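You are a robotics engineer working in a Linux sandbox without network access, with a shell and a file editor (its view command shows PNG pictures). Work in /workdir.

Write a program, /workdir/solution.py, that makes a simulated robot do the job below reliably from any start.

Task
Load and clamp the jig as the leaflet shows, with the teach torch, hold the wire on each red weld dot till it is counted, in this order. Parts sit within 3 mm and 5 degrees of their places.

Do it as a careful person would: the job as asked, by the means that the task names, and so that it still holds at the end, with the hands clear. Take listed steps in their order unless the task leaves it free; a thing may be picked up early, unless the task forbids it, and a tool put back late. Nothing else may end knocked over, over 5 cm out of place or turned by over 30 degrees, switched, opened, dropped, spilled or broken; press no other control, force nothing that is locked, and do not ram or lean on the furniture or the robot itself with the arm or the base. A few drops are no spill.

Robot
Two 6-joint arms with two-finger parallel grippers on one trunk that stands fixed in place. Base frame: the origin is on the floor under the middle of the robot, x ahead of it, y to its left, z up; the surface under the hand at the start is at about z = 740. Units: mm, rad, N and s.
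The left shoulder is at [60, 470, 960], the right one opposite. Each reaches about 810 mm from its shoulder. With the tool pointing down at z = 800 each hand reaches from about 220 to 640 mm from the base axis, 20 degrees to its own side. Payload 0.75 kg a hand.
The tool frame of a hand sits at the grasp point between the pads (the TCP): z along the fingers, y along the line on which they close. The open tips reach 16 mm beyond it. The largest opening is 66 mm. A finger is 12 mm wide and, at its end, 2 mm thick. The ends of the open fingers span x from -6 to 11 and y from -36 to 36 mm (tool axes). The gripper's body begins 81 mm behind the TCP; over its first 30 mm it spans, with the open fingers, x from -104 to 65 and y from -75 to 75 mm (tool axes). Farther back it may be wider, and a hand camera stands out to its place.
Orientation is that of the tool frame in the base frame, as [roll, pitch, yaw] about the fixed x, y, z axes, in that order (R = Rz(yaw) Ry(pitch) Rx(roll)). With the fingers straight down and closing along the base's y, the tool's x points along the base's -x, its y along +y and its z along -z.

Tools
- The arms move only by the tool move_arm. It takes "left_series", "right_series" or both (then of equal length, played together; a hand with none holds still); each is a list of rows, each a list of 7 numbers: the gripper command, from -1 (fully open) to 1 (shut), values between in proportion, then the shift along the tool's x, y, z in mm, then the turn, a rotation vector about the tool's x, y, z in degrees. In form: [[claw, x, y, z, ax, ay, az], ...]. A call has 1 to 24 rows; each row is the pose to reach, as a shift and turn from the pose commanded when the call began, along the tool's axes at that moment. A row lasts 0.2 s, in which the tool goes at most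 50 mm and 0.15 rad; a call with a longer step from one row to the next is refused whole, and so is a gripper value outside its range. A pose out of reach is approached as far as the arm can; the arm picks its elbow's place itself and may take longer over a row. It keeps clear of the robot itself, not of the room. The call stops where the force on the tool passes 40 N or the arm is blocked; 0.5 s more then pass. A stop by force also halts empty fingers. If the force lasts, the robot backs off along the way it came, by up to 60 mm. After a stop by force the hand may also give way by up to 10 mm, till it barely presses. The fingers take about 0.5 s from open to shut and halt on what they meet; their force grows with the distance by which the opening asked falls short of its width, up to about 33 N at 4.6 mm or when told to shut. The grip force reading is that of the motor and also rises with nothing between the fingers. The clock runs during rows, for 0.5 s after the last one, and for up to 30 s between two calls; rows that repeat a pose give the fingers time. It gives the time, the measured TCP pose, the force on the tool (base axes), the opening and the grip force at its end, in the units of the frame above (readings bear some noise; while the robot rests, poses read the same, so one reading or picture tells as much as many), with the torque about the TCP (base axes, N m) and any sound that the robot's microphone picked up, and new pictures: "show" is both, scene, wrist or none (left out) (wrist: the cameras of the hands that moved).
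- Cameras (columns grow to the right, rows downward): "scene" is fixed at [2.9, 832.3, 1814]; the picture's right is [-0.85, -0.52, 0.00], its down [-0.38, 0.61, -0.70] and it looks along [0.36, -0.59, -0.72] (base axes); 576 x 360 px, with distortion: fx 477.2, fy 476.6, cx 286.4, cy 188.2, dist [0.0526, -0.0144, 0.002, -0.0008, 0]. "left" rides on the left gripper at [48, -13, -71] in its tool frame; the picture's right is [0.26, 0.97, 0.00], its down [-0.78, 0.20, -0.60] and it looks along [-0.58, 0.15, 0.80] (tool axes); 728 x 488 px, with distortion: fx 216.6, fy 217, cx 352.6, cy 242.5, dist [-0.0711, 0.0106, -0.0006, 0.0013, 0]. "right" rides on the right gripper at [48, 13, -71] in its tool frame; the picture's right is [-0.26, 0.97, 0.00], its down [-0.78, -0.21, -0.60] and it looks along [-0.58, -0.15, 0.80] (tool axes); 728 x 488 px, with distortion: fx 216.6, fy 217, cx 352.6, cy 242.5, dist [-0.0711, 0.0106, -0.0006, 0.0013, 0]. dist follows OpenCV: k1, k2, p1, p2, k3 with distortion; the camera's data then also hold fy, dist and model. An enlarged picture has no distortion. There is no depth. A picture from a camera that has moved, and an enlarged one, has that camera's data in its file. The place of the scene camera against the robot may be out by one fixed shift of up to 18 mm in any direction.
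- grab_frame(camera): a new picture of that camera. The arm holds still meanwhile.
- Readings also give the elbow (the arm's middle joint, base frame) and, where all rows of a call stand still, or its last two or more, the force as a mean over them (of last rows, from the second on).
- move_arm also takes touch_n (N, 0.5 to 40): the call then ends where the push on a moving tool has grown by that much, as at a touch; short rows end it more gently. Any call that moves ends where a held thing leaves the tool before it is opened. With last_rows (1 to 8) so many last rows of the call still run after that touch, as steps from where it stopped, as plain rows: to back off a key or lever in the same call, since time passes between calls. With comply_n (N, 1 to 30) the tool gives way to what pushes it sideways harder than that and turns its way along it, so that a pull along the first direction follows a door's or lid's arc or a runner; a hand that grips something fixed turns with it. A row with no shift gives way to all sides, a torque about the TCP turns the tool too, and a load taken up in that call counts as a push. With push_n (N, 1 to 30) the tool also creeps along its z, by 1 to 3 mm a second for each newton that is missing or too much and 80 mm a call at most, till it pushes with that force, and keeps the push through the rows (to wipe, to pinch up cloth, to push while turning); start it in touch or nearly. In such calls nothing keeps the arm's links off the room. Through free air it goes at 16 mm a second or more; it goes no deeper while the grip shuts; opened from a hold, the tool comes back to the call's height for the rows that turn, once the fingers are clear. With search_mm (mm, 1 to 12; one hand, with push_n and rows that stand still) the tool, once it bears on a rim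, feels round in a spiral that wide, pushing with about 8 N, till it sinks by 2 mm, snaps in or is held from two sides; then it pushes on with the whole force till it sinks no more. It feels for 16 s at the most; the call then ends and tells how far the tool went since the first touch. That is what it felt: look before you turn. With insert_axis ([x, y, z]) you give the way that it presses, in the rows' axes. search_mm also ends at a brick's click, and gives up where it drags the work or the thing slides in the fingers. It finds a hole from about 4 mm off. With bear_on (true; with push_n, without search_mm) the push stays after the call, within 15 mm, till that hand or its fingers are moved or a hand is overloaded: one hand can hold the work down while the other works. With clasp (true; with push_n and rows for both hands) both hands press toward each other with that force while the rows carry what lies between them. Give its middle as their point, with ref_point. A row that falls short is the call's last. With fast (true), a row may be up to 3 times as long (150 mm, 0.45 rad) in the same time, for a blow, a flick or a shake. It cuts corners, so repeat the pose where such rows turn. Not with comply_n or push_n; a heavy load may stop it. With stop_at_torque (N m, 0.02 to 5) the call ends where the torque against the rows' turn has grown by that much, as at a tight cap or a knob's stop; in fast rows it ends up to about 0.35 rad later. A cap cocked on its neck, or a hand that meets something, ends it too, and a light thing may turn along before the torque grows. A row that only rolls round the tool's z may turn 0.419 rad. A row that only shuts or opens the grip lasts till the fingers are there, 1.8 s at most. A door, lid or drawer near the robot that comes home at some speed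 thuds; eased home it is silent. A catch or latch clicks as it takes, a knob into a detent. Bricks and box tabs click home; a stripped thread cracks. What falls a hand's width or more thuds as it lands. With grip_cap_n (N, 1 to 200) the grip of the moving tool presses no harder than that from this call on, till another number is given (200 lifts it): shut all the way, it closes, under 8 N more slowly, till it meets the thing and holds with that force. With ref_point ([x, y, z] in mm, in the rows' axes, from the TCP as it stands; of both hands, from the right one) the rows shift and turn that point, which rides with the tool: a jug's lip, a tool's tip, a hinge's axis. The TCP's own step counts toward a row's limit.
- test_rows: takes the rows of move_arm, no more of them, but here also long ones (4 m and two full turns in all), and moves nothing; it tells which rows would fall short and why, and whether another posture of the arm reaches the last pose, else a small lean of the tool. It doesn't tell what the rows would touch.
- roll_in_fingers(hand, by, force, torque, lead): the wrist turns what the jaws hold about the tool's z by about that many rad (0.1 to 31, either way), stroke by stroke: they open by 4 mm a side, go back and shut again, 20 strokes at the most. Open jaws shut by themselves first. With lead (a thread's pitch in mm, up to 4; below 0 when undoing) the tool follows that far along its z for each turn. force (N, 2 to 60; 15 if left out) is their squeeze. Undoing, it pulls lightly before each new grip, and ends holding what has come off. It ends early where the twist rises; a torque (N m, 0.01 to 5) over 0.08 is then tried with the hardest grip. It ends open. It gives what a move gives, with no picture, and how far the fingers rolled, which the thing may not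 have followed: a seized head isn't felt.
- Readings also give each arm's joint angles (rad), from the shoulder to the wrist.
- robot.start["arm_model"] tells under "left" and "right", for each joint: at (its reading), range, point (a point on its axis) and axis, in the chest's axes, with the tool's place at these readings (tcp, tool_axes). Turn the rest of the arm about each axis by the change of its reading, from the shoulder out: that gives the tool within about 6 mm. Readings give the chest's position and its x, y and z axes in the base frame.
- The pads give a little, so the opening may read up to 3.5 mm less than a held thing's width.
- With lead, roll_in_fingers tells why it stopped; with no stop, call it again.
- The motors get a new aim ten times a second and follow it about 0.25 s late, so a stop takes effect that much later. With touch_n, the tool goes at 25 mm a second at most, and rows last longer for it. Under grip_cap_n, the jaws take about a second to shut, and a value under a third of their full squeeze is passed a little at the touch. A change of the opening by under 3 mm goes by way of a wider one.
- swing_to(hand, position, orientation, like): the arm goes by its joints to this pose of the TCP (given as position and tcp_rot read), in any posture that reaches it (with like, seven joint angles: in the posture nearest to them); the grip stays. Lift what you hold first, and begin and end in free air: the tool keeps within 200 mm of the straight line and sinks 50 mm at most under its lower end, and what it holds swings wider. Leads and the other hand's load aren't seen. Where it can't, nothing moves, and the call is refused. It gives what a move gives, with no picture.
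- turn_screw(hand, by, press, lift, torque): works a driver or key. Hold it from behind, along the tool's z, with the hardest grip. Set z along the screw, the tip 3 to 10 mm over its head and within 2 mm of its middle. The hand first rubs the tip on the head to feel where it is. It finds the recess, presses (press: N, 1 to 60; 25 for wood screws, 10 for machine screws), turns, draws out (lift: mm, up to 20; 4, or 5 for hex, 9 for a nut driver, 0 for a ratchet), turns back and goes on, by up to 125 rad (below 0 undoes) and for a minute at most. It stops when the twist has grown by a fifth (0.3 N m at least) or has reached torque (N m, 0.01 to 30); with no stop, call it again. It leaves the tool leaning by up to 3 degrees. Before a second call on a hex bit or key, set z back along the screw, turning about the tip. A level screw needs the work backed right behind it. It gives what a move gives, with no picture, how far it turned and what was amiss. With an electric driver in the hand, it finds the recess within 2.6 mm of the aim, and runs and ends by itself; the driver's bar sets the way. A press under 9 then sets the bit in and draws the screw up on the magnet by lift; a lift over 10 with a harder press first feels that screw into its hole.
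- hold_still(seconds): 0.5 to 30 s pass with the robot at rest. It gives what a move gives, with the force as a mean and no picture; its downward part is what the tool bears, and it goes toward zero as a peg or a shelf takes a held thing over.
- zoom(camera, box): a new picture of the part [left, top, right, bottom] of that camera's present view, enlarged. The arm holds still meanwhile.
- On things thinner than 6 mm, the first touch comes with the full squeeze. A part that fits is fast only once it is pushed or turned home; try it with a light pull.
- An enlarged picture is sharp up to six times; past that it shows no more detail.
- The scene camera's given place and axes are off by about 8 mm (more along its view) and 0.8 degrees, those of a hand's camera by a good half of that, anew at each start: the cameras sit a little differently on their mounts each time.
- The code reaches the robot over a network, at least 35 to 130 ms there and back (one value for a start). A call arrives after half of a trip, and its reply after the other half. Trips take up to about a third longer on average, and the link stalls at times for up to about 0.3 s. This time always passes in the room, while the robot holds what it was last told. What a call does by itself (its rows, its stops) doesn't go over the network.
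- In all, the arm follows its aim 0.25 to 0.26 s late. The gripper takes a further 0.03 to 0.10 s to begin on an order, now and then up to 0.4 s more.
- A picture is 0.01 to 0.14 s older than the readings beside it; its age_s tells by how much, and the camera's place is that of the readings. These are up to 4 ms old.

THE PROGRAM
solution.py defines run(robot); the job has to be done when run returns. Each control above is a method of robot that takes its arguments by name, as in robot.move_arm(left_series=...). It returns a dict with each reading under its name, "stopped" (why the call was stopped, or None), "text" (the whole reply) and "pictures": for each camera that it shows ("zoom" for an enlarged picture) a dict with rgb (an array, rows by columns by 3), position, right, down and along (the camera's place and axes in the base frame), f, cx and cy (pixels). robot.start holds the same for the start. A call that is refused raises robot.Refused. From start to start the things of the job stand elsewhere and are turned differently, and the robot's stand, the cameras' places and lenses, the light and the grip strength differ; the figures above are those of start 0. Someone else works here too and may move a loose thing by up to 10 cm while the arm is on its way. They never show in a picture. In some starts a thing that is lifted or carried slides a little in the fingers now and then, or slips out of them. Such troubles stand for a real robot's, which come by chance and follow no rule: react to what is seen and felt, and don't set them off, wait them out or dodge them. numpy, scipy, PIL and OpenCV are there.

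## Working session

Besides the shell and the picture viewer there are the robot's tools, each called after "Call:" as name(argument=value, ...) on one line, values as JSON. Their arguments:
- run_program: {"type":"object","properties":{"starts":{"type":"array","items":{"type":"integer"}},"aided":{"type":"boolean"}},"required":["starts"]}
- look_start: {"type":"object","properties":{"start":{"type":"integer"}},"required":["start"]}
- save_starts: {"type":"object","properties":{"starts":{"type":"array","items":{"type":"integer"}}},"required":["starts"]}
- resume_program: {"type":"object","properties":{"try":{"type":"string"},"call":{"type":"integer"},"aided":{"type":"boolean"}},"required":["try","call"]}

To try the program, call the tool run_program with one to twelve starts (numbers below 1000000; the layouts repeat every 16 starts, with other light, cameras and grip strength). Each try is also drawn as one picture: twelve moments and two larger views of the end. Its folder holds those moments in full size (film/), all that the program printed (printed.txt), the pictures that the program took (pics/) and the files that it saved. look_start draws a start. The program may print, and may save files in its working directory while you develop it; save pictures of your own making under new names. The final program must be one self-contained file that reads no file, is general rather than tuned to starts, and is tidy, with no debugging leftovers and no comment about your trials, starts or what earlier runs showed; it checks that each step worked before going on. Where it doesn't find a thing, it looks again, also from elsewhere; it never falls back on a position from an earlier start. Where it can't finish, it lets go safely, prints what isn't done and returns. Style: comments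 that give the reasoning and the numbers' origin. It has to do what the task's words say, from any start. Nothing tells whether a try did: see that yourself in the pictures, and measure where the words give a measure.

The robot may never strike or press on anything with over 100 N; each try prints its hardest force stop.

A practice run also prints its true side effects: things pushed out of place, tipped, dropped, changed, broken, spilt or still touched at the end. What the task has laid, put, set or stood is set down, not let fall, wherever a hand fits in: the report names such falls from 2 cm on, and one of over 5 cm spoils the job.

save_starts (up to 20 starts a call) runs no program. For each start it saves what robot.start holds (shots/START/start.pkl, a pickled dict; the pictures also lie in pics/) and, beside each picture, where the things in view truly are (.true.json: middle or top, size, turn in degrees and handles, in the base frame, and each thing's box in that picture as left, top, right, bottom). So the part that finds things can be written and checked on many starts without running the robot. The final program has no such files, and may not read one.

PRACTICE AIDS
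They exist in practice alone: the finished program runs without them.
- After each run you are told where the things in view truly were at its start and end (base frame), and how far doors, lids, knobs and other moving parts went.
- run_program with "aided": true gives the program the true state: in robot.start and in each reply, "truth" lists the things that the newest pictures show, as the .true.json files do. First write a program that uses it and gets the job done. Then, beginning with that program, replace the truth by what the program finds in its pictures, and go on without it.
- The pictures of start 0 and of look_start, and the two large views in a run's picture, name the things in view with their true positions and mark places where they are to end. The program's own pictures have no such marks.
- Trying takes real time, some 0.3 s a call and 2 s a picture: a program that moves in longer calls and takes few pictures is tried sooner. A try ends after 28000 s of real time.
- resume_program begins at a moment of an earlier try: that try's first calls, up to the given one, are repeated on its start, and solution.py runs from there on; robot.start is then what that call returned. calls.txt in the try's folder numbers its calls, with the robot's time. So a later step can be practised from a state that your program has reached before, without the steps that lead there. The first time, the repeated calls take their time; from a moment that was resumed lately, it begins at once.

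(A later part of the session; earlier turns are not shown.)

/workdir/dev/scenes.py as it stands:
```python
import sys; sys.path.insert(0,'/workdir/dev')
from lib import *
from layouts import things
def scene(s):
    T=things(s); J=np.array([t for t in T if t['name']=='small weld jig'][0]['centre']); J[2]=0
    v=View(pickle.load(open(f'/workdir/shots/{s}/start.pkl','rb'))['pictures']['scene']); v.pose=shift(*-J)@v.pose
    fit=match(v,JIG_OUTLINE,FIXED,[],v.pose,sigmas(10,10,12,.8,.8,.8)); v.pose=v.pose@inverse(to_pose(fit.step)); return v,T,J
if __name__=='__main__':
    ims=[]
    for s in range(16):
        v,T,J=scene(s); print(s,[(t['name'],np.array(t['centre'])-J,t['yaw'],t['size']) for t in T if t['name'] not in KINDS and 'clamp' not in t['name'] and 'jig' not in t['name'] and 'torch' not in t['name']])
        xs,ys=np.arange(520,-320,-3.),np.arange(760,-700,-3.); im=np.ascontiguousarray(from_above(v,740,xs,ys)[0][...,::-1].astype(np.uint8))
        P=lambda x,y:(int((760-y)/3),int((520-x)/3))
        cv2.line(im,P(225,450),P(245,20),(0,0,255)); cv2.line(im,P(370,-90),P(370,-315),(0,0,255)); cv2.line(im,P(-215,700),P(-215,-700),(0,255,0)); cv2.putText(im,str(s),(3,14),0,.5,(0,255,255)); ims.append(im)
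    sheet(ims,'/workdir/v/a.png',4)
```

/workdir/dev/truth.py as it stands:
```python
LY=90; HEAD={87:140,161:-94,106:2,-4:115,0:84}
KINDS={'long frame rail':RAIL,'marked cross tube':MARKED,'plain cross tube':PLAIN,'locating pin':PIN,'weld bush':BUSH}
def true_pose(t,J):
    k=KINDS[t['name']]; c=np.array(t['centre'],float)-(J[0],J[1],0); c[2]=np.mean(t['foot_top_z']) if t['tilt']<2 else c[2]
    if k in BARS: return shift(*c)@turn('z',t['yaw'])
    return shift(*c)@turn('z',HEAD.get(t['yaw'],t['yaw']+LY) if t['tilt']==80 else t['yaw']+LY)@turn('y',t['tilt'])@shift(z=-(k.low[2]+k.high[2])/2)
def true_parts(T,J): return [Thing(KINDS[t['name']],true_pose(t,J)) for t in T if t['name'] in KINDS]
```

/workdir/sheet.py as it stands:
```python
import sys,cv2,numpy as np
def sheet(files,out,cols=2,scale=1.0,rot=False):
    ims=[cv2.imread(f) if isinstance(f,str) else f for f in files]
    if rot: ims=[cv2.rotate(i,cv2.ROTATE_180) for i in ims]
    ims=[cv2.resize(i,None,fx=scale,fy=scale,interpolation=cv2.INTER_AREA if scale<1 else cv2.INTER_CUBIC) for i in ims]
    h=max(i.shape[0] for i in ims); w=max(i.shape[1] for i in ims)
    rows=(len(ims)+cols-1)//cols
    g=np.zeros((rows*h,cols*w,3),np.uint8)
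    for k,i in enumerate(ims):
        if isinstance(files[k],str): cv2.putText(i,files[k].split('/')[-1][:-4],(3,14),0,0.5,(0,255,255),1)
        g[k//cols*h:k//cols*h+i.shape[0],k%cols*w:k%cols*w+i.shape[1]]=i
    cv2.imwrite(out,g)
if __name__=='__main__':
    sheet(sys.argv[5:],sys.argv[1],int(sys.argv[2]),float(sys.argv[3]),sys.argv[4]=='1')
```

```bash
cd /workdir; cat src/p6_plan.py src/p7_cell.py
```

```text
# ------------------------------------------------------------------ planning

def hold(along, height, lean, deep=0.0, skew=0.0):
    """The tool's pose, leaning about y and skewed about itself, its tips `deep` beyond (along, 0, height)."""
    return shift(along, 0, height) @ turn('y', 180 + lean) @ turn('z', skew) @ shift(z=deep) @ shift(*-FINGER_TIPS)


def holds_of(kind):
    """The ways to hold a kind of part: the tool's poses in its frame, its widths there, their costs."""
    leans = np.array([0, 10, 20, 28, 35, 42, 48, 55])
    if kind in BARS:
        offsets = range(-75, 76, 15) if kind is RAIL else (-25, -10, 0, 10, 25)
        roll, along, lean = combinations((0, 90, 180, 270), offsets, np.union1d(leans, -leans))
        return turn('x', roll) @ hold(along, -3, lean), np.full(len(lean), 25), (along / 25) ** 2
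    # By the head from any side; by the stem where a fallen peg's head is hemmed in.
    head, stem = kind.solids
    ways = [(max(7, head.high[2] / 2), lean, 2 * head.high[0], 0) for lean in (*leans, 65, 80, 95, 110)]
    ways += [(head.high[2] - 3.5, lean, 2 * head.high[0], 3) for lean in leans[3:]]  # for more reach
    ways += [(height, lean, 2 * stem.high[0], 2) for height in (-13, stem.low[2] + 7) for lean in (80, 95, 110, 130)]
    height, lean, width, cost = np.r_[ways, np.array(ways[1:]) * (1, -1, 1, 1)].T
    return hold(0, height, lean, 3.5), width, cost


def makeshift_holds(arms, kind, pose, obstacles):
    """The six best of the shallow and skewed holds on a peg at this pose: by its head, or end to end."""
    height, lean, skew = combinations((kind.high[2] / 2, kind.high[2] - 3.5), range(-130, 131, 5), range(-30, 31, 15))
    spin, slope, askew, flip = combinations((0, 4, 8), (90, 98), (-15, 0, 15), (-90, 90))
    holds = np.r_[hold(0, height, lean, 1.2, skew),
                  turn('z', spin) @ hold(0, (kind.low[2] + kind.high[2]) / 2, slope, 0, askew + flip)]
    widths = np.r_[20 * np.cos(np.radians(skew)) + 12 * np.sin(np.radians(abs(skew))),
                   kind.high[2] - kind.low[2] + abs(askew) / 8]
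    awkward = np.r_[3 + abs(skew) / 10 + 3 * (height > kind.high[2] / 2), 6 + abs(askew) / 5]
    tools = pose @ kind.spins @ holds[:, None]
    costs = np.min([reach_cost(arm, tools) for arm in arms], 0) + awkward[:, None]
    for h, s in np.argwhere(np.isfinite(costs)):
        costs[h, s] += crowding(tools[h, s], widths[h] + 8, obstacles)
    best = np.argsort(costs.min(1))[:6]
    return holds[best], widths[best], awkward[best]


def strain(q):
    """What a posture costs: nothing in mid-range, much near the limits, where moves get rough."""
    margins = np.minimum(q - LOWEST, HIGHEST - q)
    cost = 7 * (np.maximum(1 - margins / (20, 8, 25, 30, 28, 15), 0) ** 2).sum(-1)
    return np.where((margins > (1, 0.4, 1, 3, 2, 3)).all(-1), cost, np.inf)


def reach_cost(arm, tools, lift=60):
    """What it costs an arm to grip or let go at these poses, and to lift straight up from them.

    The fingers have to close about level, and the less they lean the better.
    """
    lean = tilt(-tools[..., :3, 2])
    costs = np.where((abs(tools[..., 2, 1]) < 0.6) & (lean < 58),
                     (lean / 42) ** 2 + 10 * tools[..., 2, 1] ** 2, np.inf)
    fit = np.isfinite(costs)
    low, high = arm.joints_for(tools[fit]), arm.joints_for(shift(z=lift) @ tools[fit])
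    costs[fit] += np.maximum(strain(low), strain(high)) + (abs(high - low).max(-1) / 25) ** 4
    return costs


def hand_gap(pose, opening, obstacles):
    """The hand's room at a pose. Its body is modelled more roughly than its fingers."""
    return clearance(moved(finger_pair(FINGER, opening), pose), obstacles,
                     clearance(moved(HAND_BODY, pose), obstacles) - 3)


def crowding(pose, opening, obstacles):
    """What the things around cost the hand, which comes and goes straight from above."""
    gap = hand_gap(pose, opening, obstacles)
    return 12 / (gap + 1.5) - 12 / 18.5 if gap > 0.5 else np.inf


def free_spots(kind, rests, obstacles):
    """Poses in which a part can be left on the bench, and a cost for each one's lack of room."""
    obstacles = [solid for solid in obstacles if solid is not BENCH_TOP]
    # Only the strip in front of the jig is in easy reach of both hands, so it is searched more finely.
    places = shift(*np.c_[combinations(range(-195, -140, 15), range(-255, 256, 15)),
                          combinations(range(-165, 200, 36), range(-300, 460, 36))], TABLE)
    spots, gaps = [], []
    for rest in rests:
        yaws = range(0, 360, 30) if rest is not kind.rests[0] else range(0, 180, 30) if kind in BARS else [0]
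        frames, corners = (places[:, None] @ turn('z', yaws)).reshape(-1, 4, 4), carry(rest, kind.corners)
        column = box(*zip(corners.min(0)[:2], corners.max(0)[:2]), (2, 140), spacing=12)
        edge = BENCH_TOP.low[0] + (12 if kind in PEGS else 4)  # a peg may roll
        spots += list(frames @ rest)
        gaps += [clearance([there], obstacles, min(25, there.low[0] - edge)) for there in map(column.moved, frames)]
    spots, gaps = np.array(spots), np.array(gaps)
    return spots[gaps > 8], 30 / gaps[gaps > 8]


def ways_out(part, obstacles):
    """The shortest drag in each direction after which a part can go up: it may lie under a clamp's handle."""
    def gap(offset):
        return clearance(moved(part.solids, shift(*offset)), [solid for solid in obstacles if solid is not BENCH_TOP], 4)

    def headroom(drag):
        return min(gap(drag + (0, 0, z)) for z in (12, 30, 50))

    drags, lying = [], min(2, gap((0, 0, 3)))
    for way in circle(8) if headroom(np.zeros(3)) < -1 else []:
        passed = itertools.takewhile(lambda drag: gap(drag + (0, 0, 3)) > lying - 0.5, np.outer(range(5, 95, 5), way))
        drags += itertools.islice((drag for drag in passed if headroom(drag) > 3), 1)
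    return shift(*np.transpose(drags or [np.zeros(3)]))


class Move:
    """One carry: the arm, its grip on the part, and the part's poses before and after."""

    def __init__(self, part, arm, grip, width, source, target, in_jig, cost):
        self.part, self.arm, self.grip, self.width = part, arm, grip, width
        self.source, self.target, self.in_jig, self.cost = source, target, in_jig, cost


def plan_move(arms, part, slots, obstacles):
    """The next carry on a part's way to the first of these slots, or None if there is no way.

    With no slots, the way ends anywhere on the bench. A bar that no hand reaches squarely is
    gripped as if it lay rolled a little, for so it will once the fingers have shut.
    """
    def easy(plan):
        tool = plan.source @ plan.grip
        return plan.arm.held or reach_cost(plan.arm, tool[None]) + crowding(tool, plan.width + 8, obstacles) < 7

    kind, holds, plans = part.kind, holds_of(part.kind), []
    sunk = max(0, TABLE - min(solid.low[2] for solid in part.solids))
    for roll in (0, 10, -10, 18, -18, 26, -26) if kind in BARS else [0]:
        pose = shift(z=sunk + abs(roll) / 8) @ part.pose @ turn('x', roll)
        plans += plans_from(pose, *holds, arms, part, slots, obstacles)
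        if any(map(easy, plans)):
            break
    else:
        if kind in PEGS:
            holds = map(np.concatenate, zip(holds, makeshift_holds(arms, kind, pose, obstacles)))
            plans += plans_from(pose, *holds, arms, part, slots, obstacles)
    return min(plans, key=lambda plan: plan.cost, default=None)


def plans_from(pose, holds, widths, awkward, arms, part, slots, obstacles):
    """The first carries of the best ways with one carry, two, and so on till one way is cheap.

    A way may lead over free spots or the other slots, where the part changes hands or grips. Costs
    are first those of reach alone; those of crowding, which take long to find, are added for the
    best way until that has them all.
    """
    kind = part.kind
    holder = [a for a, arm in enumerate(arms) if arm.held is part]
    for a in holder:
        holds, widths, awkward = np.r_[[arms[a].grip], holds], np.r_[arms[a].gap + 1, widths], np.r_[0, awkward]
    # A peg is let go just over its seat, so that the fingertips stay off the frame.
    poses = np.array([pose] + [shift(z=3 * (kind in PEGS)) @ slot for slot in slots])

    def reach_costs(poses):
        return np.array([[reach_cost(arm, pose @ kind.spins @ holds[:, None]) + awkward[:, None] / 2
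                          for arm in arms] for pose in poses], np.float32)

    def cheapest(carries, tolls, goals):
        least = costs.min(-1)
        while True:
            to_go, choices = np.where(goals, tolls, np.inf), []
            for _ in range(carries):
                onward = least + to_go[:, None, None]
                totals = (least + onward.min(0)).reshape(len(poses), -1)
                choices.insert(0, (totals, onward.argmin(0)))
                to_go = totals.min(1) + tolls
            if np.isinf(totals[0].min()):
                return None
            at, grasps = 0, []
            for options, ends in choices:
                way = np.unravel_index(options[at].argmin(), ends.shape)
                grasps += [(end, *way, costs[end][way].argmin()) for end in (at, ends[way])]
                at = ends[way]
            if known.issuperset(grasps):
                (_, a, h, s), (at, _, _, t) = grasps[:2]
                return Move(part, arms[a], holds[h], widths[h], pose @ kind.spins[s],
                            poses[at] @ kind.spins[t], at <= len(slots), totals[0].min())
            at, a, h, s = grasp = min(set(grasps) - known)
            opening = widths[h] + (5 if 0 < at <= len(slots) else 8)
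            costs[grasp] += crowding(poses[at] @ kind.spins[s] @ holds[h], opening, obstacles)
            least[at, a, h] = costs[at, a, h].min()
            known.add(grasp)

    costs, known, plans = reach_costs(poses), set(), []
    costs[0] = np.maximum(costs[0], reach_costs(ways_out(part, obstacles) @ pose).min(0))
    for a in holder:
        costs[0], costs[0, a, 0, 0], known = np.inf, 0, {(0, a, 0, 0)}
    tolls = np.r_[np.inf, np.where(np.arange(len(slots)), 7, 0)]
    if slots:
        plans.append(cheapest(1, tolls, np.arange(len(poses)) == 1))
    # A fallen peg may be laid down another way round; a rolled bar is righted by standing it on end.
    # A pin is too slender to be stood on its tip.
    fallen = (pose @ kind.spins)[:, 2, 2].max() < 0.85
    rests = [kind.rests[k] for k in ([1] if kind is PIN else [0] if not fallen else [0, 1] if kind is BUSH else [0, 4])]
    for carries in (2, 3, 4) if slots else (1, 2, 3):
        if np.isinf(costs[0]).all() or any(plan and plan.cost < 12 * carries - 17 for plan in plans):
            break
        if len(poses) == 1 + len(slots):
            spots, cramped = free_spots(kind, rests, obstacles)
            poses, costs = np.r_[poses, spots], np.r_[costs, reach_costs(spots)]
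            tolls = np.r_[tolls, 5 + cramped + length(spots[:, :3, 3] - part.place) / 400]  # 5 a carry
        away = (length(poses[:, :3, 3] - part.place) > 60) & ((poses[:, 2, 2] > 0.9) | (kind in PEGS))
        plans.append(cheapest(carries, tolls, np.arange(len(poses)) == 1 if slots else away))
    return list(filter(None, plans))


def plan_drag(arms, part, obstacles):
    """The arm, and its first and last pose, to roll or drag a part sideways under its shut fingertips."""
    k = 2 if part.kind in PEGS else 0
    homeward = min(((arm.shoulder[:3, 3] - part.place) * (1, 1, 0) for arm in arms), key=length)
    across = unit(homeward if abs(part.pose[2, k]) > 0.9 else np.cross(part.pose[:3, k], (0, 0, 1)))
    axis = part.place + np.outer(np.linspace(part.kind.low[k], part.kind.high[k], 8)[1:-1], part.pose[:3, k])
    crests = [column[np.min([solid.distance(column) for solid in part.solids], 0) < 0.5][-1]
              for column in axis[:, None] + np.outer(range(20), (0, 0, 1))]
    aside, lean, roll = combinations((-15, 0, 15), np.r_[0:31:10, 36:52:3], (-30, 0, 30, 150, 180, 210))
    for way in sorted((across, -across), key=lambda way: -clearance(
            moved(part.solids, shift(*25 * way + (0, 0, 30))), obstacles, 30)):
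        strokes = []
        nearing = [arm for arm in arms if way @ unit(part.place - arm.shoulder[:3, 3]) < 0.2]
        for arm, crest in itertools.product(nearing, crests):
            tools = shift(*crest) @ turn('z', heading(crest - arm.shoulder[:3, 3]) + aside) @ hold(0, 0, -lean, 0, roll)
            tools = shift(z=5 * np.sin(np.radians(lean)) - 4) @ tools  # the tips' lower corner 4 mm deep
            tools = np.stack([shift(*-4 * way) @ tools, shift(*30 * way) @ tools], 1)
            costs = reach_cost(arm, tools, 30).mean(1)
            for i in np.argsort(costs)[:min(40, np.isfinite(costs).sum())]:
                gap = min(hand_gap(tool, 0, obstacles) for tool in tools[i])
                strokes += [(costs[i] - 2 * min(gap, 5), arm, *tools[i])] * int(gap > -1.5)
        if strokes:
            return min(strokes, key=lambda stroke: stroke[0])[1:]
    raise Trouble('no hand can get at a %s' % part.kind.name)


# ------------------------------------------------------------------ the robot at the bench

PARKED = {'left': np.array([-80.0, -15, 115, 0, 80, 0]), 'right': np.array([80.0, -15, 115, 0, 80, 0])}
STAND = box((-250, 165), (-700, 700), (780, 826), spacing=200)  # under the arms, in the robot's frame
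FOREARM = box((-30, 30), (-35, 35), (-200, 100), spacing=25)  # in the frame of the forearm's roll
SIDES = [(0, 0), (-0.6, 0.3), (0.2, -0.6), (0.2, 0.6)]  # to look from, in mm aside per mm of height


class Cell:
    """The two arms, and what is known of the things on the bench."""

    def __init__(self, robot):
        self.robot = robot
        self.arms = [Arm(robot, name) for name in SHOULDERS]
        self.levers = [Thing(LEVER, lever_pose(quadrant, LEVER_OPEN)) for quadrant in QUADRANTS]
        self.torch = Thing(TORCH, TORCH_AT_REST)
        self.leaflet = Thing(LEAFLET, shift(245, 205, TABLE))  # give or take 60 mm, till it is seen
        self.stand, self.parts = STAND, []
        self.scene = View(robot.start['pictures']['scene'])

    def loose(self, *but):
        but += tuple(arm.held for arm in self.arms)
        return [solid for thing in [*self.levers, self.torch, self.leaflet, *self.parts] if thing not in but
                for solid in thing.solids]

    def obstacles(self, *but):
        return [*FIXED, self.stand, *self.loose(*but)]

    def enlarge(self, camera, view, points):
        """A new picture, from where `view` was taken, that these points fill, or with 0.25 mm a pixel."""
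        pixels = view.project(points)
        finest = 0.25 * view.focal[0] / carry(inverse(view.pose), points)[:, 2].mean()
        scale = np.clip(max(finest, *np.ptp(pixels, axis=0) / view.size), 1 / 6, 0.9)
        half = view.size * scale / 2
        middle = np.clip((pixels.min(0) + pixels.max(0)) / 2, half, view.size - half)
        reply = self.robot.zoom(camera=camera, box=np.r_[middle - half, middle + half].astype(int).tolist())
        close = View(reply['pictures']['zoom'])
        close.pose, close.hand = view.pose, view.hand
        return close

    def find_jig(self):
        """Draw the arms out of the scene camera's way, and put everything into the jig's frame."""
        for arm in self.arms:
            arm.take_command()
        for inward in (1, 0, 0.5):
            for arm in self.arms:
                waist, *folded = PARKED[arm.name]
                arm.follow(subdivide([arm.q, np.r_[arm.q[0], folded], np.r_[inward * waist, folded]]))
            self.scene = View(self.robot.grab_frame(camera='scene')['pictures']['scene'])
            given = self.scene.pose
            for jig in jig_guesses(self.scene):
                self.scene.pose = inverse(jig) @ given
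                close = self.enlarge('scene', self.scene, box((-170, 170), (-260, 200), (TABLE, 800)).points)
                if locate_camera(close, self.loose(), sigmas(10, 10, 12, 0.8, 0.8, 0.8)):
                    # The jig stands square to the robot. At this distance the camera's given place
                    # is far better than its given axes, so the place alone ties the two frames.
                    base = shift(*(close.pose - given)[:2, 3])
                    self.scene.pose, self.stand = close.pose, STAND.moved(base)
                    for arm in self.arms:
                        arm.shoulder = base @ arm.shoulder
                    self.leaflet.put(measure(self.scene, LEAFLET, self.leaflet.pose, [], self.leaflet.pose,
                                             sigmas(20, 30, 2, 0.3, 0.5, 4)).pose)
                    return
        raise Trouble('the scene camera does not show the jig')

    def route(self, arm, goal):
        """The lowest way over the bench that leaves 18 mm of room, else the roomiest."""
        obstacles, body = self.obstacles(), arm.solids

        def room(path):
            path = np.array(path)
            return min(clearance(moved(body, pose) + [FOREARM.moved(arm.shoulder @ forearm)], obstacles)
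                       for pose, forearm in zip(arm.pose_at(path), link_poses(path)[3]))

        def climb(q, height):
            pose = arm.pose_at(q)
            rise = max(0, height - min(solid.low[2] for solid in moved(body, pose)))
            inward = unit(arm.shoulder[:2, 3] - pose[:2, 3])
            tops = [np.clip(arm.joints_for(shift(*way * rise, rise) @ pose), LOWEST, HIGHEST)
                    for way in (inward * 0.15, -pose[:2, 2], inward)]
            return max(tops, key=lambda top: min(8, room(subdivide([q, top]))))

        routes = []
        for height in (825, 865, 900, 960, 1040):  # over pins, clamps, the torch and the leaflet
            tops = [climb(arm.q, height), climb(goal, height)]
            routes.append((room(subdivide(tops, 0.7)), -height, [*tops, goal]))
            if routes[-1][0] >= 18:
                break
        gap, _, corners = max(routes)
        if gap < 3:
            raise Trouble('there is no free way for the %s arm' % arm.name)
        return corners

    def travel(self, arm, goal):
        """Go to these joint angles. Only one arm is over the bench at a time."""
        if goal is not PARKED[arm.name]:
            self.park(*[other for other in self.arms if other is not arm])
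        goal = np.clip(goal, LOWEST, HIGHEST)
        # In a stretched arm friction alone can read as 40 N and stop the call: go on more slowly.
        for pace in (1, 0.5, 0.3, 0.3):
            if arm.follow(subdivide([arm.q] + self.route(arm, goal), pace)):
                if abs(arm.q - goal).max() < 3:
                    return
                arm.take_command()  # friction explains no such miss
        raise Trouble('the %s arm does not get through: %s' % (arm.name, arm.reply['stopped']))

    def park(self, *arms):
        for arm in arms:
            if abs(arm.q - PARKED[arm.name]).max() > 6:
                self.travel(arm, PARKED[arm.name])

    def look(self, arm):
        arm.send([arm.aim], show='wrist')
        view = View(arm.reply['pictures'][arm.name])
        arm.calibrate(view, self.loose())
        return view

    def look_at(self, arm, spot, distance=300, side=(0, 0)):
        """Look at a spot from above, or from as far to one side (mm per mm of height) as the arm can."""
        azimuth, lean, roll = combinations(range(0, 360, 20), range(0, 61, 12), range(0, 360, 30))
        sights = shift(*spot) @ turn('z', azimuth) @ turn('y', 180 + lean) @ turn('z', roll) @ shift(z=-distance)
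        # The middle of the camera's free view, over the fingertips, is 20 degrees off the tool's z.
        tools = sights @ turn('y', 20) @ shift(*-arm.mount[:3, 3])
        joints = arm.joints_for(tools)
        costs = strain(joints) + 6 * length(sights[:, :3, 2] + unit(np.r_[side, 1])) + length(joints - arm.q) / 200
        arm.opening = arm.opening if arm.held else 66
        for i in np.argsort(costs)[:np.isfinite(costs).sum()]:
            if clearance(moved(arm.solids, tools[i]), self.obstacles()) > 18:
                self.travel(arm, joints[i])
                break
        return self.look(arm)

    def first_look(self, arm):
        """Look at the jig from one side after another, till a picture has calibrated the arm."""
        for side in SIDES:
            view = self.look_at(arm, (0, 0, PLATE), 300, side)
            if arm.errors.any():
                return view
        raise Trouble('the %s hand camera does not show the jig' % arm.name)

    def nearest_arm(self, place):
        return min(self.arms, key=lambda arm: length(arm.shoulder[:2, 3] - place[:2]))

    def close_up(self, arm, view, kind, pose):
        return self.enlarge(arm.name, view, carry(pose, kind.corners + 15 * np.sign(kind.corners)))

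    def missing(self, kind):
        return sum(slot[0] is kind for slot in SLOTS) > sum(part.kind is kind for part in self.parts)

    def spot_parts(self, arm, view, thorough):
        """Add the missing parts that a picture suggests and an enlarged one bears out."""
        closes = []
        for group in ([RAIL], TUBES, [PIN], [BUSH]):
            find = bar_suspects if group[0] in BARS else peg_suspects
            # The end of a half-hidden bar can pass for a bush, so bushes give way to bars.
            doubted = [part for part in self.parts if part.kind is BUSH and not part.done and group[0] in BARS]
            for ends in find(view, group[0], self.loose(*doubted)) if any(map(self.missing, group)) else []:
                kinds, beneath = list(filter(self.missing, group)), view.on_level([view.project(ends.mean(0))], TABLE + 8)
                known = [solid for part in self.parts if part not in doubted for solid in part.solids]
                if not kinds or not view.shows(beneath, known).all():
                    continue
                around = np.concatenate([circle(8) * 36 + end for end in ends])
                if not any(close.frames(around).all() for close in closes):
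                    closes.append(self.enlarge(arm.name, view, around))
                close = next((close for close in closes if close.frames(around).all()), closes[-1])
                found = identify(close, kinds, ends, self.obstacles(*doubted), thorough)
                if found and clearance(found.solids, self.obstacles(*doubted)) > -5:
                    self.parts = [found] + [part for part in self.parts
                                            if part not in doubted or clearance(part.solids, found.solids) > -3]

    def survey(self, kinds, looks, near=None):
        """Look over the bench, first near a given place, till no part of these kinds is missing."""
        spots = [(0, -330), (0, 330), (160, -160), (-150, -150), (0, 0), (150, 100), (0, -480), (-150, 200), (0, 520)]
        if near is not None:
            spots = sorted([near[:2], *spots], key=lambda spot: length(near[:2] - spot))
        for (i, spot), (j, side) in sorted(itertools.product(enumerate(spots), enumerate(SIDES)),
                                           key=lambda way: way[0][0] + way[1][0] * (6 if near is None else 1.5))[:looks]:
            if any(map(self.missing, kinds)):
                arm = self.nearest_arm(spot)
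                self.spot_parts(arm, self.look_at(arm, (*spot, PLATE), 230 if j else 300, side), j or near is not None)
```

```bash
cd /workdir; cat src/p8_load.py
```

```text
# ------------------------------------------------------------------ loading the jig

# How far over its seat a part's lowest point is level with what it has to get into.
ENTRY = {RAIL: 14, MARKED: 25, PLAIN: 25, PIN: 37, BUSH: 24}


def examine(cell, arm, part, in_slot=False):
    """Measure a part from close by, or forget it if it is not about where it was."""
    view, kind, before = cell.look(arm), part.kind, part.pose
    close = cell.close_up(arm, view, kind, before)
    yaws = (0, -8, 8) if kind in PEGS and before[2, 2] < 0.9 else [0]
    others = cell.obstacles(part)
    fit = best_fit(close, kind, shift(*part.place) @ turn('z', yaws) @ shift(*-part.place) @ before, others)
    seen_kind, seen = told_apart(close, [kind], fit.pose, others)
    if kind in PEGS or not in_slot:
        seen = settled(close, kind, seen, before if in_slot else rested(kind, seen))
    # A weak match will do where it only bears out what another picture has shown.
    agrees = not in_slot and distance_between(kind, seen, before) < 3
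    there = seen_kind is kind and fit.share > (0.3 if agrees else SURE - 0.05)
    cell.parts = [other for other in cell.parts if (
        there if other is part else other.done or not is_gone(view, other, cell.obstacles(other)))]
    if there:
        part.put(min(seen @ kind.spins, key=lambda pose: abs(pose - before).sum()))
    cell.spot_parts(arm, view, not there)
    if not there:
        raise Trouble('the %s is not where it was' % kind.name)


def fit_held(view, kind, pose, pads, others):
    """A held thing can slide along the pads and swing between them; a peg can also twist.

    But mostly it stays, and a loose fit is easily misled: so each looser one has to be clearly better.
    """
    def fit_near(pose, rough):
        return measure(view, kind, pose, others, pads, sigmas(2.5, 0.5, 3, 2, 2.5, 1), rough)

    fit, loose = measure(view, kind, pose, others, pads, sigmas(*[0.3] * 6)), fit_near(pose, False)
    if loose.share > fit.share + (0.07 if kind in PEGS else 0.02):
        fit = loose
    if fit.share < 0.65:
        swing, other = combinations(range(-90, 91, 9), range(-2, 3))
        slips = turn('y', swing) @ (turn('z', 12 * other) if kind in PEGS else shift(x=9 * other))
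        ranked = sorted((fit_near(pose, True) for pose in pads @ slips @ inverse(pads) @ pose),
                        key=lambda rough: -rough.evidence)
        slipped = max((fit_near(rough.pose, False) for rough in ranked[:3]), key=lambda fine: fine.evidence)
        if slipped.share > fit.share + 0.1:
            fit = slipped
    return fit


def check_grip(cell, arm):
    kind, view = arm.held.kind, cell.look(arm)
    fit = fit_held(cell.close_up(arm, view, kind, arm.load_pose), kind, arm.load_pose,
                   arm.pose @ shift(*FINGER_TIPS), cell.obstacles())
    if fit.share > 0.45:
        arm.grip = inverse(fit.pose) @ arm.pose
    arm.held.put(arm.load_pose)


def roomy_opening(pose, width, obstacles):
    """The opening that leaves the fingers as much room inside as outside, up to 9 mm a side."""
    return max(width + np.arange(5, 19), key=lambda opening: min(
        (opening - width) / 2, clearance(moved(finger_pair(FINGER, opening), pose), obstacles) + 1))


def grasp(arm, pose, width, obstacles, squeeze=FULL_SQUEEZE):
    """Come down round a thing from above, and shut the fingers on it."""
    arm.open(roomy_opening(pose, width, obstacles))
    arm.reach(shift(z=25) @ pose, (1.5, 5))
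    arm.reach(pose, (1, 1.8))
    arm.open(0, squeeze)
    # The pads give by up to 3.5 mm, and a thing held askew is wider.
    if not 0.7 * width < arm.gap < 1.35 * width:
        raise Trouble('the fingers shut to %.0f mm instead of %.0f' % (arm.gap, width))


def rise(arm, height):
    """Straight up; the shoulder's friction swallows some of a first try."""
    top = shift(z=height) @ arm.pose
    for _ in range(3):
        arm.slide(top)
        if arm.miss(top)[1] > -5:
            return


def hover(cell, arm, tool):
    """Go over a grasp, as low as the wide open hand is free."""
    above = next(pose for pose in shift(z=range(45, 400, 10)) @ tool if hand_gap(pose, 66, cell.obstacles()) > 8)
    arm.opening = 66
    cell.travel(arm, arm.joints_for(above))


def approach(cell, arm, part, tool):
    """Look at a part from over a grasp. Gives how it has moved, or None if that calls for a new plan."""
    planned = part.pose
    hover(cell, arm, tool)
    examine(cell, arm, part)
    return part.pose @ inverse(planned) if distance_between(part.kind, part.pose, planned) < 7 else None


def pick(cell, move):
    """Take a part up, unless the place where it is now seen calls for a new plan."""
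    arm, part = move.arm, move.part
    change = approach(cell, arm, part, move.source @ move.grip)
    if change is None:
        return False
    tool, obstacles = change @ move.source @ move.grip, cell.obstacles(part)
    drag = min(ways_out(part, obstacles), key=lambda drag: length(drag[:3, 3]) / 10
               + min(50, crowding(drag @ tool, move.width, obstacles)) + min(100, reach_cost(arm, drag @ tool[None])))
    if not within_range(arm.joints_for(np.array([tool, drag @ tool]))).all():
        return False
    grasp(arm, tool, move.width, obstacles)
    arm.take(part, change @ move.source)
    if drag[:2, 3].any():
        arm.reach(shift(z=1) @ drag @ tool, (3, 5))
    rise(arm, 45)
    return True


def draw_out(cell, part):
    """Stroke a part that no hand can get round toward where there is more room, and find it again."""
    arm, first, last = plan_drag(cell.arms, part, cell.obstacles(part))
    change = approach(cell, arm, part, first)
    if change is not None:
        arm.open(0)
        arm.reach(shift(z=10) @ change @ first, (1, 2))
        arm.slide(change @ first, 4, free=False)
        arm.follow(arm.line(change @ first, change @ last, 2.5), free=False)
        rise(arm, 50)
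        cell.parts.remove(part)
        cell.survey([part.kind], 8, part.place)


def enter(arm, move, side):
    """Bring a part's lowest points a centimetre into its slot."""
    kind = move.part.kind
    ends = [kind.low * (x, 0, 1) for x in ((-1, 1) if kind in BARS else [0])]
    ends, level = carry(inverse(arm.grip), ends), shift(z=ENTRY[kind] - 3 * (kind in PEGS)) @ move.target
    if kind in (MARKED, PLAIN):
        # A tube has 1 mm of play between the rails, less than the arm can aim. So one end goes in
        # first, well short of its rail, and is pushed against it; then the other end fits.
        edge = shift(side * kind.high[0], move.target[1, 3], FRAME)
        above, *steps = [edge @ shift(side * x, 0, z) @ turn('y', side * pitch) @ inverse(edge) @ level
                         for x, z, pitch in ((-4, 4, 7), (-4, -6, 7), (3, -6, 7), (3, -11, 0))]
    else:
        above, *steps = shift(z=[4, -10]) @ level
    arm.reach(above @ arm.grip, (0.8, 2.2), ends)
    for step in steps:
        arm.slide(step @ arm.grip, 2.5, free=False)


def put(cell, move, side):
    """Set the held part down and let go. False, with it still in hand, if it does not get there."""
    arm, part, kind = move.arm, move.part, move.part.kind
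    entry = ENTRY[kind] * move.in_jig
    cell.travel(arm, arm.joints_for(shift(z=entry + 30) @ move.target @ arm.grip))
    for _ in range(3):
        arm.slide(shift(z=entry + 15) @ move.target @ arm.grip)
        believed = arm.load_pose
        check_grip(cell, arm)
        tool = move.target @ arm.grip
        if np.isinf(reach_cost(arm, tool[None])) or hand_gap(shift(z=3) @ tool, move.width + 3, cell.obstacles()) < -1:
            return False
        if distance_between(kind, believed, arm.load_pose) < 5:
            break
    if move.in_jig:
        enter(arm, move, side)
        check_grip(cell, arm)
        height = part.place[2] - move.target[2, 3]
        if height > entry - 5 - 3 * (kind in PEGS) or distance_between(kind, part.pose, shift(z=height) @ move.target) > 4:
            rise(arm, entry + 15 - height)
            return False
    else:
        arm.reach(shift(z=6) @ tool, (3, 2))
    tool = move.target @ arm.grip
    arm.slide(shift(z=-2.5) @ tool, 4, free=False)
    arm.let_go()
    arm.open(roomy_opening(tool, move.width, cell.obstacles(part)))
    part.put(shift(z=-3 * (move.in_jig and kind in PEGS)) @ move.target)
    rise(arm, 45)
    return True


def advance(cell, move, slots):
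    """Make a carry toward the first of these slots, or to a free spot if there are none."""
    part = move.part
    if not (move.arm.held or pick(cell, move)):
        return
    for tries, side in enumerate((1, -1, 1, -1, 1)):
        if put(cell, move, side):
            if move.in_jig:
                examine(cell, move.arm, part, in_slot=True)
            return
        # After three tries a new grip is the better hope, so the part goes back on the bench.
        move = plan_move(cell.arms, part, slots if tries < 2 else [], cell.obstacles())
        if not move:
            break
    raise Trouble('the %s cannot be set down' % part.kind.name)


def sits(part, slot):
    """The task allows 3 mm. An end that has not dropped home is 5 mm up or more, on a stop's slope."""
    return length(part.place - slot[:3, 3]) < 2.8 and distance_between(part.kind, part.pose, slot) < 4


def in_the_way(part):
    """Whether a part is where the frame is to lie, or the fingers that lay it."""
    return clearance(part.solids, [box((-70, 70), (-130, 130), (PLATE, 850), spacing=10)]) < 14


def recover(cell):
    """After a trouble: set down what is still held, open the hand and lift it clear."""
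    for arm in cell.arms:
        if arm.held:
            lowered = next(shift(z=-z) for z in range(0, 400, 2) if clearance(
                moved(arm.held.kind.solids, shift(z=-z) @ arm.load_pose)
                + moved(hand_solids(arm.gap), shift(z=-z) @ arm.pose), cell.obstacles()) < 1)
            arm.slide(lowered @ arm.pose, 4, free=False)
            arm.let_go()
        if hand_gap(arm.pose, arm.gap, cell.obstacles()) < 10:
            arm.open(max(arm.opening, arm.gap + 8 * (arm.opening == 0)))
            rise(arm, 50)


def next_move(cell, kind, slots):
    """The part to move next, its move if there is one, and the slots that it is bound for."""
    loose = sorted((part for part in cell.parts if not part.done), key=lambda part: length(part.place - slots[0][:3, 3]))
    wishes = [(part, []) for part in loose if part.kind is not kind and in_the_way(part)]
    wishes = wishes or [(part, slots) for part in loose if part.kind is kind]
    first = wishes[0][0]
    if clearance(first.solids, moved(kind.solids, slots[0])) < 10:
        wishes = wishes[:1]
    wishes += [(part, []) for part in loose if part is not first and clearance(part.solids, first.solids, 30) < 30]
    for part, places in wishes:
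        move = plan_move(cell.arms, part, places, cell.obstacles(part))
        if move:
            return part, move, places
    return first, None, []


def fill(cell, kind, slots):
    """Get a part of this kind into the first slot. Each round does one carry, as the pictures call for."""
    trouble = 'it does not come to sit right'
    for _ in range(24):
        if all(part.done for part in cell.parts if part.kind is kind):
            cell.survey([kind], 30)
        spare = [part for part in cell.parts if part.kind is kind and not part.done]
        if not spare:
            raise Trouble('no picture shows the next %s' % kind.name)
        for part in spare:
            if sits(part, slots[0]):
                part.done = True
                part.put(slots[0])
                return
        part, move, places = next_move(cell, kind, slots)
        try:
            if move:
                advance(cell, move, places)
            else:
                draw_out(cell, part)
        except Trouble as error:
            trouble = error
            print('Trying again: %s.' % error)
            recover(cell)
            cell.parts = [other for other in cell.parts if other is not part]
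            cell.survey([part.kind], 8, part.place)
    raise Trouble('a %s is not loaded: %s' % (kind.name, trouble))


def load_jig(cell):
    for arm in cell.arms:
        cell.spot_parts(arm, cell.first_look(arm), False)
    cell.survey(BARS + PEGS, 20)
    for k, (kind, slot) in enumerate(SLOTS):
        # The near rail's slot is a good place for the far rail to change hands.
        fill(cell, kind, [slot] + [pose for other, pose in SLOTS[k + 1:] if other is kind is RAIL])
```

```bash
cd /workdir; ls; ls runs* 2>/dev/null | head -80; cat dev/lib.py; cat dev/full.py; cat dev/build; cat dev/lg
```

```text
dev
log.txt
pics
runs
sheet.py
shots
solution.py
src
src_ctx3
src_ctx5
src_ctx6a
src_ctx7a
src_ctx8a
src_ctx9a
start0
v
002_start0
003_start0
004_start11
005_start1
005_start2
005_start27
005_start3
006_start2
006_start5
006_start7
006_start9
007_start10
008_start13
008_start7
009_start10
009_start7
009_start9
010_start0
010_start1
010_start10
010_start13
010_start14
010_start2
010_start6
010_start9
012_start16
012_start25
012_start26
012_start29
013_start16
013_start25
013_start26
013_start29
014_start16
015_start16
016_start101
016_start102
016_start103
016_start105
016_start106
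016_start107
016_start109
016_start110
016_start111
016_start113
016_start114
016_start115
017_start101
017_start105
017_start106
017_start110
017_start113
017_start114
017_start115
018_start116
018_start117
018_start121
018_start122
018_start126
018_start128
018_start129
import glob,pickle,json,sys,time,os
for _f in sorted(glob.glob('/workdir/src/p*.py')): exec(compile(open(_f).read(),_f,'exec'))
np.set_printoptions(suppress=True,linewidth=200,precision=2)
sys.path.insert(0,'/workdir')
from sheet import sheet
def load(f):
    d=json.load(open(f[:-4]+'.json')); d['rgb']=cv2.imread(f)[...,::-1]; return View(d)
def draw(view,items,box=None,k=1):
    im=np.ascontiguousarray(view.rgb[...,::-1].astype(np.uint8))
    if box is None: box=(0,0,*view.size)
    im=cv2.resize(im[box[1]:box[3],box[0]:box[2]],None,fx=k,fy=k,interpolation=cv2.INTER_CUBIC)
    for pts,col in items:
        for u in (view.project(pts)-box[:2]+.5)*k:
            if 0<=u[0]<im.shape[1] and 0<=u[1]<im.shape[0]: im[int(u[1]),int(u[0])]=col
    return im
exec(open('/workdir/dev/truth.py').read())
def dumps(d):
    out=[]
    with open(f'/workdir/runs/{d}/dump.pkl','rb') as f:
        while True:
            try: x=pickle.load(f)
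            except Exception: break
            if x['view']:
                v=View.__new__(View); v.gradients={}; v.__dict__.update(x['view']); v.rgb=v.rgb.astype(np.float32); v.hand=moved(finger_pair(FINGER,x['gap'])+HAND_BODY[:1],x['tool']) if 'tool' in x else []; x['view']=v
            out.append(x)
    return out
KN={k.name:k for k in (RAIL,PLAIN,MARKED,PIN,BUSH,LEVER,TORCH,LEAFLET)}
def show(d,box=None,k=1):
    v=d['view']; th=[Thing(KN[n],p) for n,p in d['things']]; so=FIXED+sum([t.solids for t in th],[]); items=[]
    if d.get('kind'): t=Thing(KN[d['kind']],d['pose']); so=so+t.solids; items.append((v.contour(carry_outline(t.pose,t.kind.outline),so)[:,0],(255,0,255)))
    items.append((v.contour(JIG_OUTLINE,so)[:,0],(0,255,0)))
    for t in th: items.append((v.contour(carry_outline(t.pose,t.kind.outline),so)[:,0],(255,255,0)))
    im=draw(v,[i for i in items if len(i[0])],box,k); cv2.putText(im,'%d %s'%(d['n'],d['tag']),(3,im.shape[0]-5),0,.5,(0,255,255)); return im
def plotj(C,Q,f='/workdir/v/a.png',sc=(45,18,45,45,45,45),W=1300):
    im=np.full((780,W,3),255,np.uint8)
    for k in range(6):
        for A,col in((C,(200,0,0)),(Q,(0,0,200))):
            y=65+130*k-(A[:,k]-np.median(Q[:,k]))*sc[k]
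            pts=np.c_[np.arange(len(y))*(W-10)/len(y)+5,y].astype(np.int32); cv2.polylines(im,[pts],False,col,1)
            for p in pts: cv2.circle(im,tuple(map(int,p)),2,col,-1)
    cv2.imwrite(f,im)
def index(run):
    """light index of a dump: entries without pixels, with file offsets"""
    p=f'/workdir/runs/{run}/index.pkl'
    if os.path.exists(p): return pickle.load(open(p,'rb'))
    out=[]
    with open(f'/workdir/runs/{run}/dump.pkl','rb') as f:
        while True:
            o=f.tell()
            try: x=pickle.load(f)
            except Exception: break
            x['off']=o; x['run']=run; x['i']=len(out)
            if x['view']: x['view']={k:v for k,v in x['view'].items() if k!='rgb'}
            out.append(x)
    pickle.dump(out,open(p,'wb')); return out
def get(e,pixels=True):
    x=dict(e)
    if pixels:
        with open(f'/workdir/runs/{e["run"]}/dump.pkl','rb') as f: f.seek(e['off']); x['view']=pickle.load(f)['view']
    v=View.__new__(View); v.gradients={}; v.__dict__.update(x['view'])
    if pixels: v.rgb=v.rgb.astype(np.float32)
    v.hand=moved(finger_pair(FINGER,x['gap'])+HAND_BODY[:1],x['tool']) if 'tool' in x else []; x['view']=v; return x
def at(run,n): return get(min(index(run),key=lambda e:abs(e['n']-n)))
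def tr(run,a,b):
    with np.printoptions(precision=1):
        for nm,n,aim0,q0,aims,q,held,F,pose in pickle.load(open(f'/workdir/runs/{run}/joints.pkl','rb')):
            if a<=n<=b: print(' '.join(str((n,nm[0],'aim',str(aims[-1]),'q-aim',str(q-aims[-1]),'F',str(np.array(F).round()),'tip',str(carry(pose,FINGER_TIPS)))).replace("'",'').replace(',','').split())[1:-1])
def grid(ims,cols=2,w=600,h=None,f='/workdir/v/a.png'):
    h=h or w*488//728; ims=[cv2.resize(im,(w,h),interpolation=cv2.INTER_AREA) for im in ims]; ims+=[ims[0]*0]*(-len(ims)%cols)
    cv2.imwrite(f,np.vstack([np.hstack(ims[i:i+cols]) for i in range(0,len(ims),cols)]))
def raw(d): return np.ascontiguousarray(d['view'].rgb[...,::-1].astype(np.uint8))
def zoom_of(run,n,place):
    """the last zoom up to call n that is centred nearest to a place"""
    E=[e for e in index(run) if e['tag']=='zoom' and e['n']<=n and e['side']!='scene']; k=[e['n'] for e in index(run) if e['tag']!='zoom' and e['n']<=n][-1]
    return get(min([e for e in E if e['n']>k],key=lambda e:length(get(e,False)['view'].project(np.r_[place,765.][:3])-(364,244))))
def _wire(old,c,a):
    g=old(c,a); log(' wire',(inverse(a.grip)@WIRE)[:3,3],(inverse(g)@WIRE)[:3,3],'%.2f/%d'%(STATE['last'].share,len(STATE['last'].contour))); return g
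wrap(globals(),'grip_at_wire',_wire)
def _count(old,c,cam,v):
    a=c.arms[1]; r=old(c,cam,v); log(' count',cam[0],r,*([(a.load_pose@WIRE)[:3,3]-DOTS[length(DOTS-(a.load_pose@WIRE)[:3,3]).argmin()]] if a.held else [])); return r
def _rest(old,c,a):
    try: return old(c,a)
    finally: log('TORCH seen',STATE['cal'],'%.2f'%STATE['last'].share,STATE['last'].step,tt())
def _ptorch(old,a,o): g,P=old(a,o); log('TORCH',to_step(g),[(heading(p[:3,0]).round(),tilt((p@WIRE)[:3,2]).round()) for p in P]); return g,P
def _load(old,c):
    if not STATE['again']: return old(c)
    c.parts=[Thing(k,p) for k,p in SLOTS]
    for p in c.parts: p.done=True
for _n,_f in (('seen_count',_count),('see_torch_at_rest',_rest),('plan_torch',_ptorch),('load_jig',_load)): wrap(globals(),_n,_f)
_run=run
def run(robot):
    robot=Spy(robot); STATE['again']=(resumed(robot) and SKIP_LOAD) or 'L' not in STATE.get('mode','L'); J=[t['centre'] for t in STATE['truth'] if t['name']=='small weld jig']
    if J: STATE['J']=np.array(J[0])
    STATE['limit']=6600; attempt(_run,robot); log('END',STATE['t'],np.bincount(STATE.get('nudges',[0])),round(time.process_time()),__import__('resource').getrusage(0).ru_maxrss//1000,'MB')
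SKIP_LOAD=True
#!/bin/sh
cd /workdir; if [ -z "$1" ]; then cat src/p*.py > solution.py; else cat src/p*.py dev/harness.py dev/truth.py dev/spy.py dev/$1.py > solution.py; fi
#!/usr/bin/env python3
import re,sys
t=open((sys.argv[1] if '/' in sys.argv[1] else '/workdir/runs/'+sys.argv[1])+'/log.txt').read()
t=re.sub(r'np\.\w+\(([^)]*)\)',r'\1',t)
t=re.sub(r'\[[-\d. ]+\]',lambda m:'['+' '.join(('%.1f'%float(x)).replace('-0.0','0').replace('.0','').replace('0.','.') if abs(float(x))<.95 else ('%.1f'%float(x)).replace('.0','') for x in m.group()[1:-1].split())+']',t); t=re.sub(r' +',' ',t); t=re.sub(r'^\[(\d+) \d+\]',r'\1',t,flags=re.M)
print("\n".join(l for l in t.split("\n") if not re.search(r"None (left|right) joints allow[^|]*$|None stops so far[^|]*$",l)))
```

```bash
cd /workdir; ls shots | tr '\n' ' '; echo; cat dev/truth.py; cat dev/t3.py; dev/lg 018_start116 | tail -32 | cut -c1-220
```

```text
0 1 10 11 12 13 14 15 17 18 2 26 27 29 3 33 34 4 42 43 45 5 6 7 8 9 
LY=90; HEAD={87:140,161:-94,106:2,-4:115,0:84}
KINDS={'long frame rail':RAIL,'marked cross tube':MARKED,'plain cross tube':PLAIN,'locating pin':PIN,'weld bush':BUSH}
def true_pose(t,J):
    k=KINDS[t['name']]; c=np.array(t['centre'],float)-(J[0],J[1],0); c[2]=np.mean(t['foot_top_z']) if t['tilt']<2 else c[2]
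    if k in BARS: return shift(*c)@turn('z',t['yaw'])
    return shift(*c)@turn('z',HEAD.get(t['yaw'],t['yaw']+LY) if t['tilt']==80 else t['yaw']+LY)@turn('y',t['tilt'])@shift(z=-(k.low[2]+k.high[2])/2)
def true_parts(T,J): return [Thing(KINDS[t['name']],true_pose(t,J)) for t in T if t['name'] in KINDS]
import sys; sys.path.insert(0,'/workdir/dev')
from scenes import *
class R: pass
def desc(m): 
    g=m.grip@shift(*FINGER_TIPS); return '%s%+.0f%s'%(m.arm.name[0],np.degrees(np.arctan2(-g[0,2],-g[2,2])),'@%.0f'%g[0,3] if m.part.kind in BARS and abs(g[0,3])>1 else '')
def world(s):
    v,T,J=scene(s); lf=Thing(LEAFLET,measure(v,LEAFLET,shift(245,205,740),[],shift(245,205,740),sigmas(20,30,2,.3,.5,4)).pose)
    r=R(); r.start=pickle.load(open(f'/workdir/shots/{s}/start.pkl','rb')); arms=[Arm(r,n) for n in('left','right')]
    for a in arms: a.shoulder=shift(*-J)@a.shoulder
    parts=true_parts(T,J); oth=[Thing(LEVER,lever_pose(q,100)) for q in QUADRANTS]+[Thing(TORCH,TORCH_AT_REST),lf]
    st=Thing(LEAFLET,shift()); st.solids=[STAND.moved(shift(*-J))]
    return arms,parts,oth+[st]
if __name__=='__main__':
  for s in map(int,sys.argv[1:]):
    arms,parts,oth=world(s)
    obs=lambda p:FIXED+sum([t.solids for t in parts+oth if t is not p],[])
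    out=[]; t0=time.time()
    def go(p,slots):
        txt=''
        for i in range(4):
            m=plan_move(arms,p,slots,obs(p))
            if not m: txt+='FAIL'; break
            txt+=('(%.0f)'%m.cost if i==0 else ',')+desc(m); p.put(levelled(p.kind,m.target))
            if (distance_between(p.kind,p.pose,slots[0])<4 if slots else True): break
        return txt
    for p in parts:
        if p.kind is BUSH and abs(p.place[0])<95 and abs(p.place[1])<155: out.append('c'+go(p,[]))
    for i,(k,tg) in enumerate(SLOTS):
        c=[p for p in parts if p.kind is k and not p.done]
        if not c: continue
        p=min(c,key=lambda p:length(p.place-tg[:3,3])); out.append(k.name[:2]+go(p,[tg]+([SLOTS[1][1]] if i==0 else [])))
        p.put(tg); p.done=True
    print(s,' '.join(out),round(time.time()-t0),flush=True)
def state(run,n):
    """arms (with the run's errors), parts, other things at call n of a run"""
    d=at(run,n); J=d['J']*(1,1,0); E=pickle.load(open('/workdir/dev/errors.pkl','rb'))[run]
    r=R(); r.start=pickle.load(open('/workdir/shots/0/start.pkl','rb')); arms=[Arm(r,n) for n in('left','right')]
    for a,e in zip(arms,E): a.shoulder=shift(*-J)@a.shoulder; a.errors=e
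    th=[Thing(KN[k],p) for k,p in d['things']]; st=Thing(LEAFLET,shift()); st.solids=[STAND.moved(shift(*-J))]
    return arms,[t for t in th if t.kind in BARS+PEGS],[t for t in th if t.kind not in BARS+PEGS]+[st]
308 MOVE marked tube [-180 180 752] tilt 0 r-0@0 -> [0 -118 768] cost 1
313 exam c(0.63 0.5) 0.95 mv 1.4 T[.1 -.2 0] 0/0
328 grip c(0.78 0.4) 0.76/2 mv 0.5 [-.1 -117.8 808.2] T[-.1 .2 .7] 0/0
336 grip c(0.75 0.1) 0.77/2 mv 0.3 [1.2 -115.5 783.9] T[.2 -.5 -.1] 0/0
341 seat c(0.75 0.2) 0.88 mv 1.0 T[-.2 .3 .2] 1/0
341 MOVE pin [196 -65 777] tilt 0 r+35 -> [0 118 784] cost 2
345 exam c(0.70 0.5) 0.93 mv 0.3 T[.1 -.2 0] 0/0
356 grip c(0.78 0.2) 0.89/2 mv 1.7 [-1 117.5 834.6] T[0 -.5 .1] 0/0
360 grip c(0.85 0.2) 0.88/2 mv 0.4 [.2 117 807.7] T[.2 0 .2] 0/0
365 seat c(0.76 0.1) 0.91 mv 0.3 T[.3 -.6 0] 0/0
365 MOVE pin [243 -245 777] tilt 0 r-35 -> [0 0 784] cost 2
369 exam c(- 0.0) 0.69 mv 0.4 T[-.5 .3 0] 0/0
382 grip c(0.54 0.7) 0.72/2 mv 0.5 [-.8 -.9 835.4] T[-.7 -1.9 .9] 0/1
387 grip c(- 0.0) 0.64/110 mv 0.2 [1.2 2.5 816.4] T[.3 -.4 6.4] 0/1
388 PUT FAILED
388 MOVE pin [1 3 816] tilt 0 r-36 -> [0 0 784] cost 1
392 grip c(0.60 0.5) 0.76/2 mv 0.4 [1.3 1.1 837] T[.3 -.9 1] 0/1
397 grip c(0.61 0.4) 0.73/2 mv 0.6 [-.1 -.7 807.5] T[0 -.7 1] 0/1
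402 seat c(0.56 0.3) 0.85 mv 0.6 T[-.3 -.6 0] 0/0
405 spot right c(0.65 0.7) zooms 1
413 spot right c(0.68 0.3) zooms 1
418 spot right c(0.79 0.4) zooms 1
421 spot right c(0.71 0.2) zooms 1
436 spot right c(0.76 0.1) zooms 1
443 spot right c(0.74 0.3) zooms 1
446 spot right c(0.73 0.4) zooms 1
466 spot right c(0.66 1.4) zooms 1
486 spot right c(0.84 0.3) zooms 1
505 PRINT Stopped: no picture shows the next pin.
506 PRINT Not done: loading the jig, shutting the clamps, teaching the weld dots.
506 END 1022.6 [18 7 5 2 1 0 0 1] 53 667 MB
```

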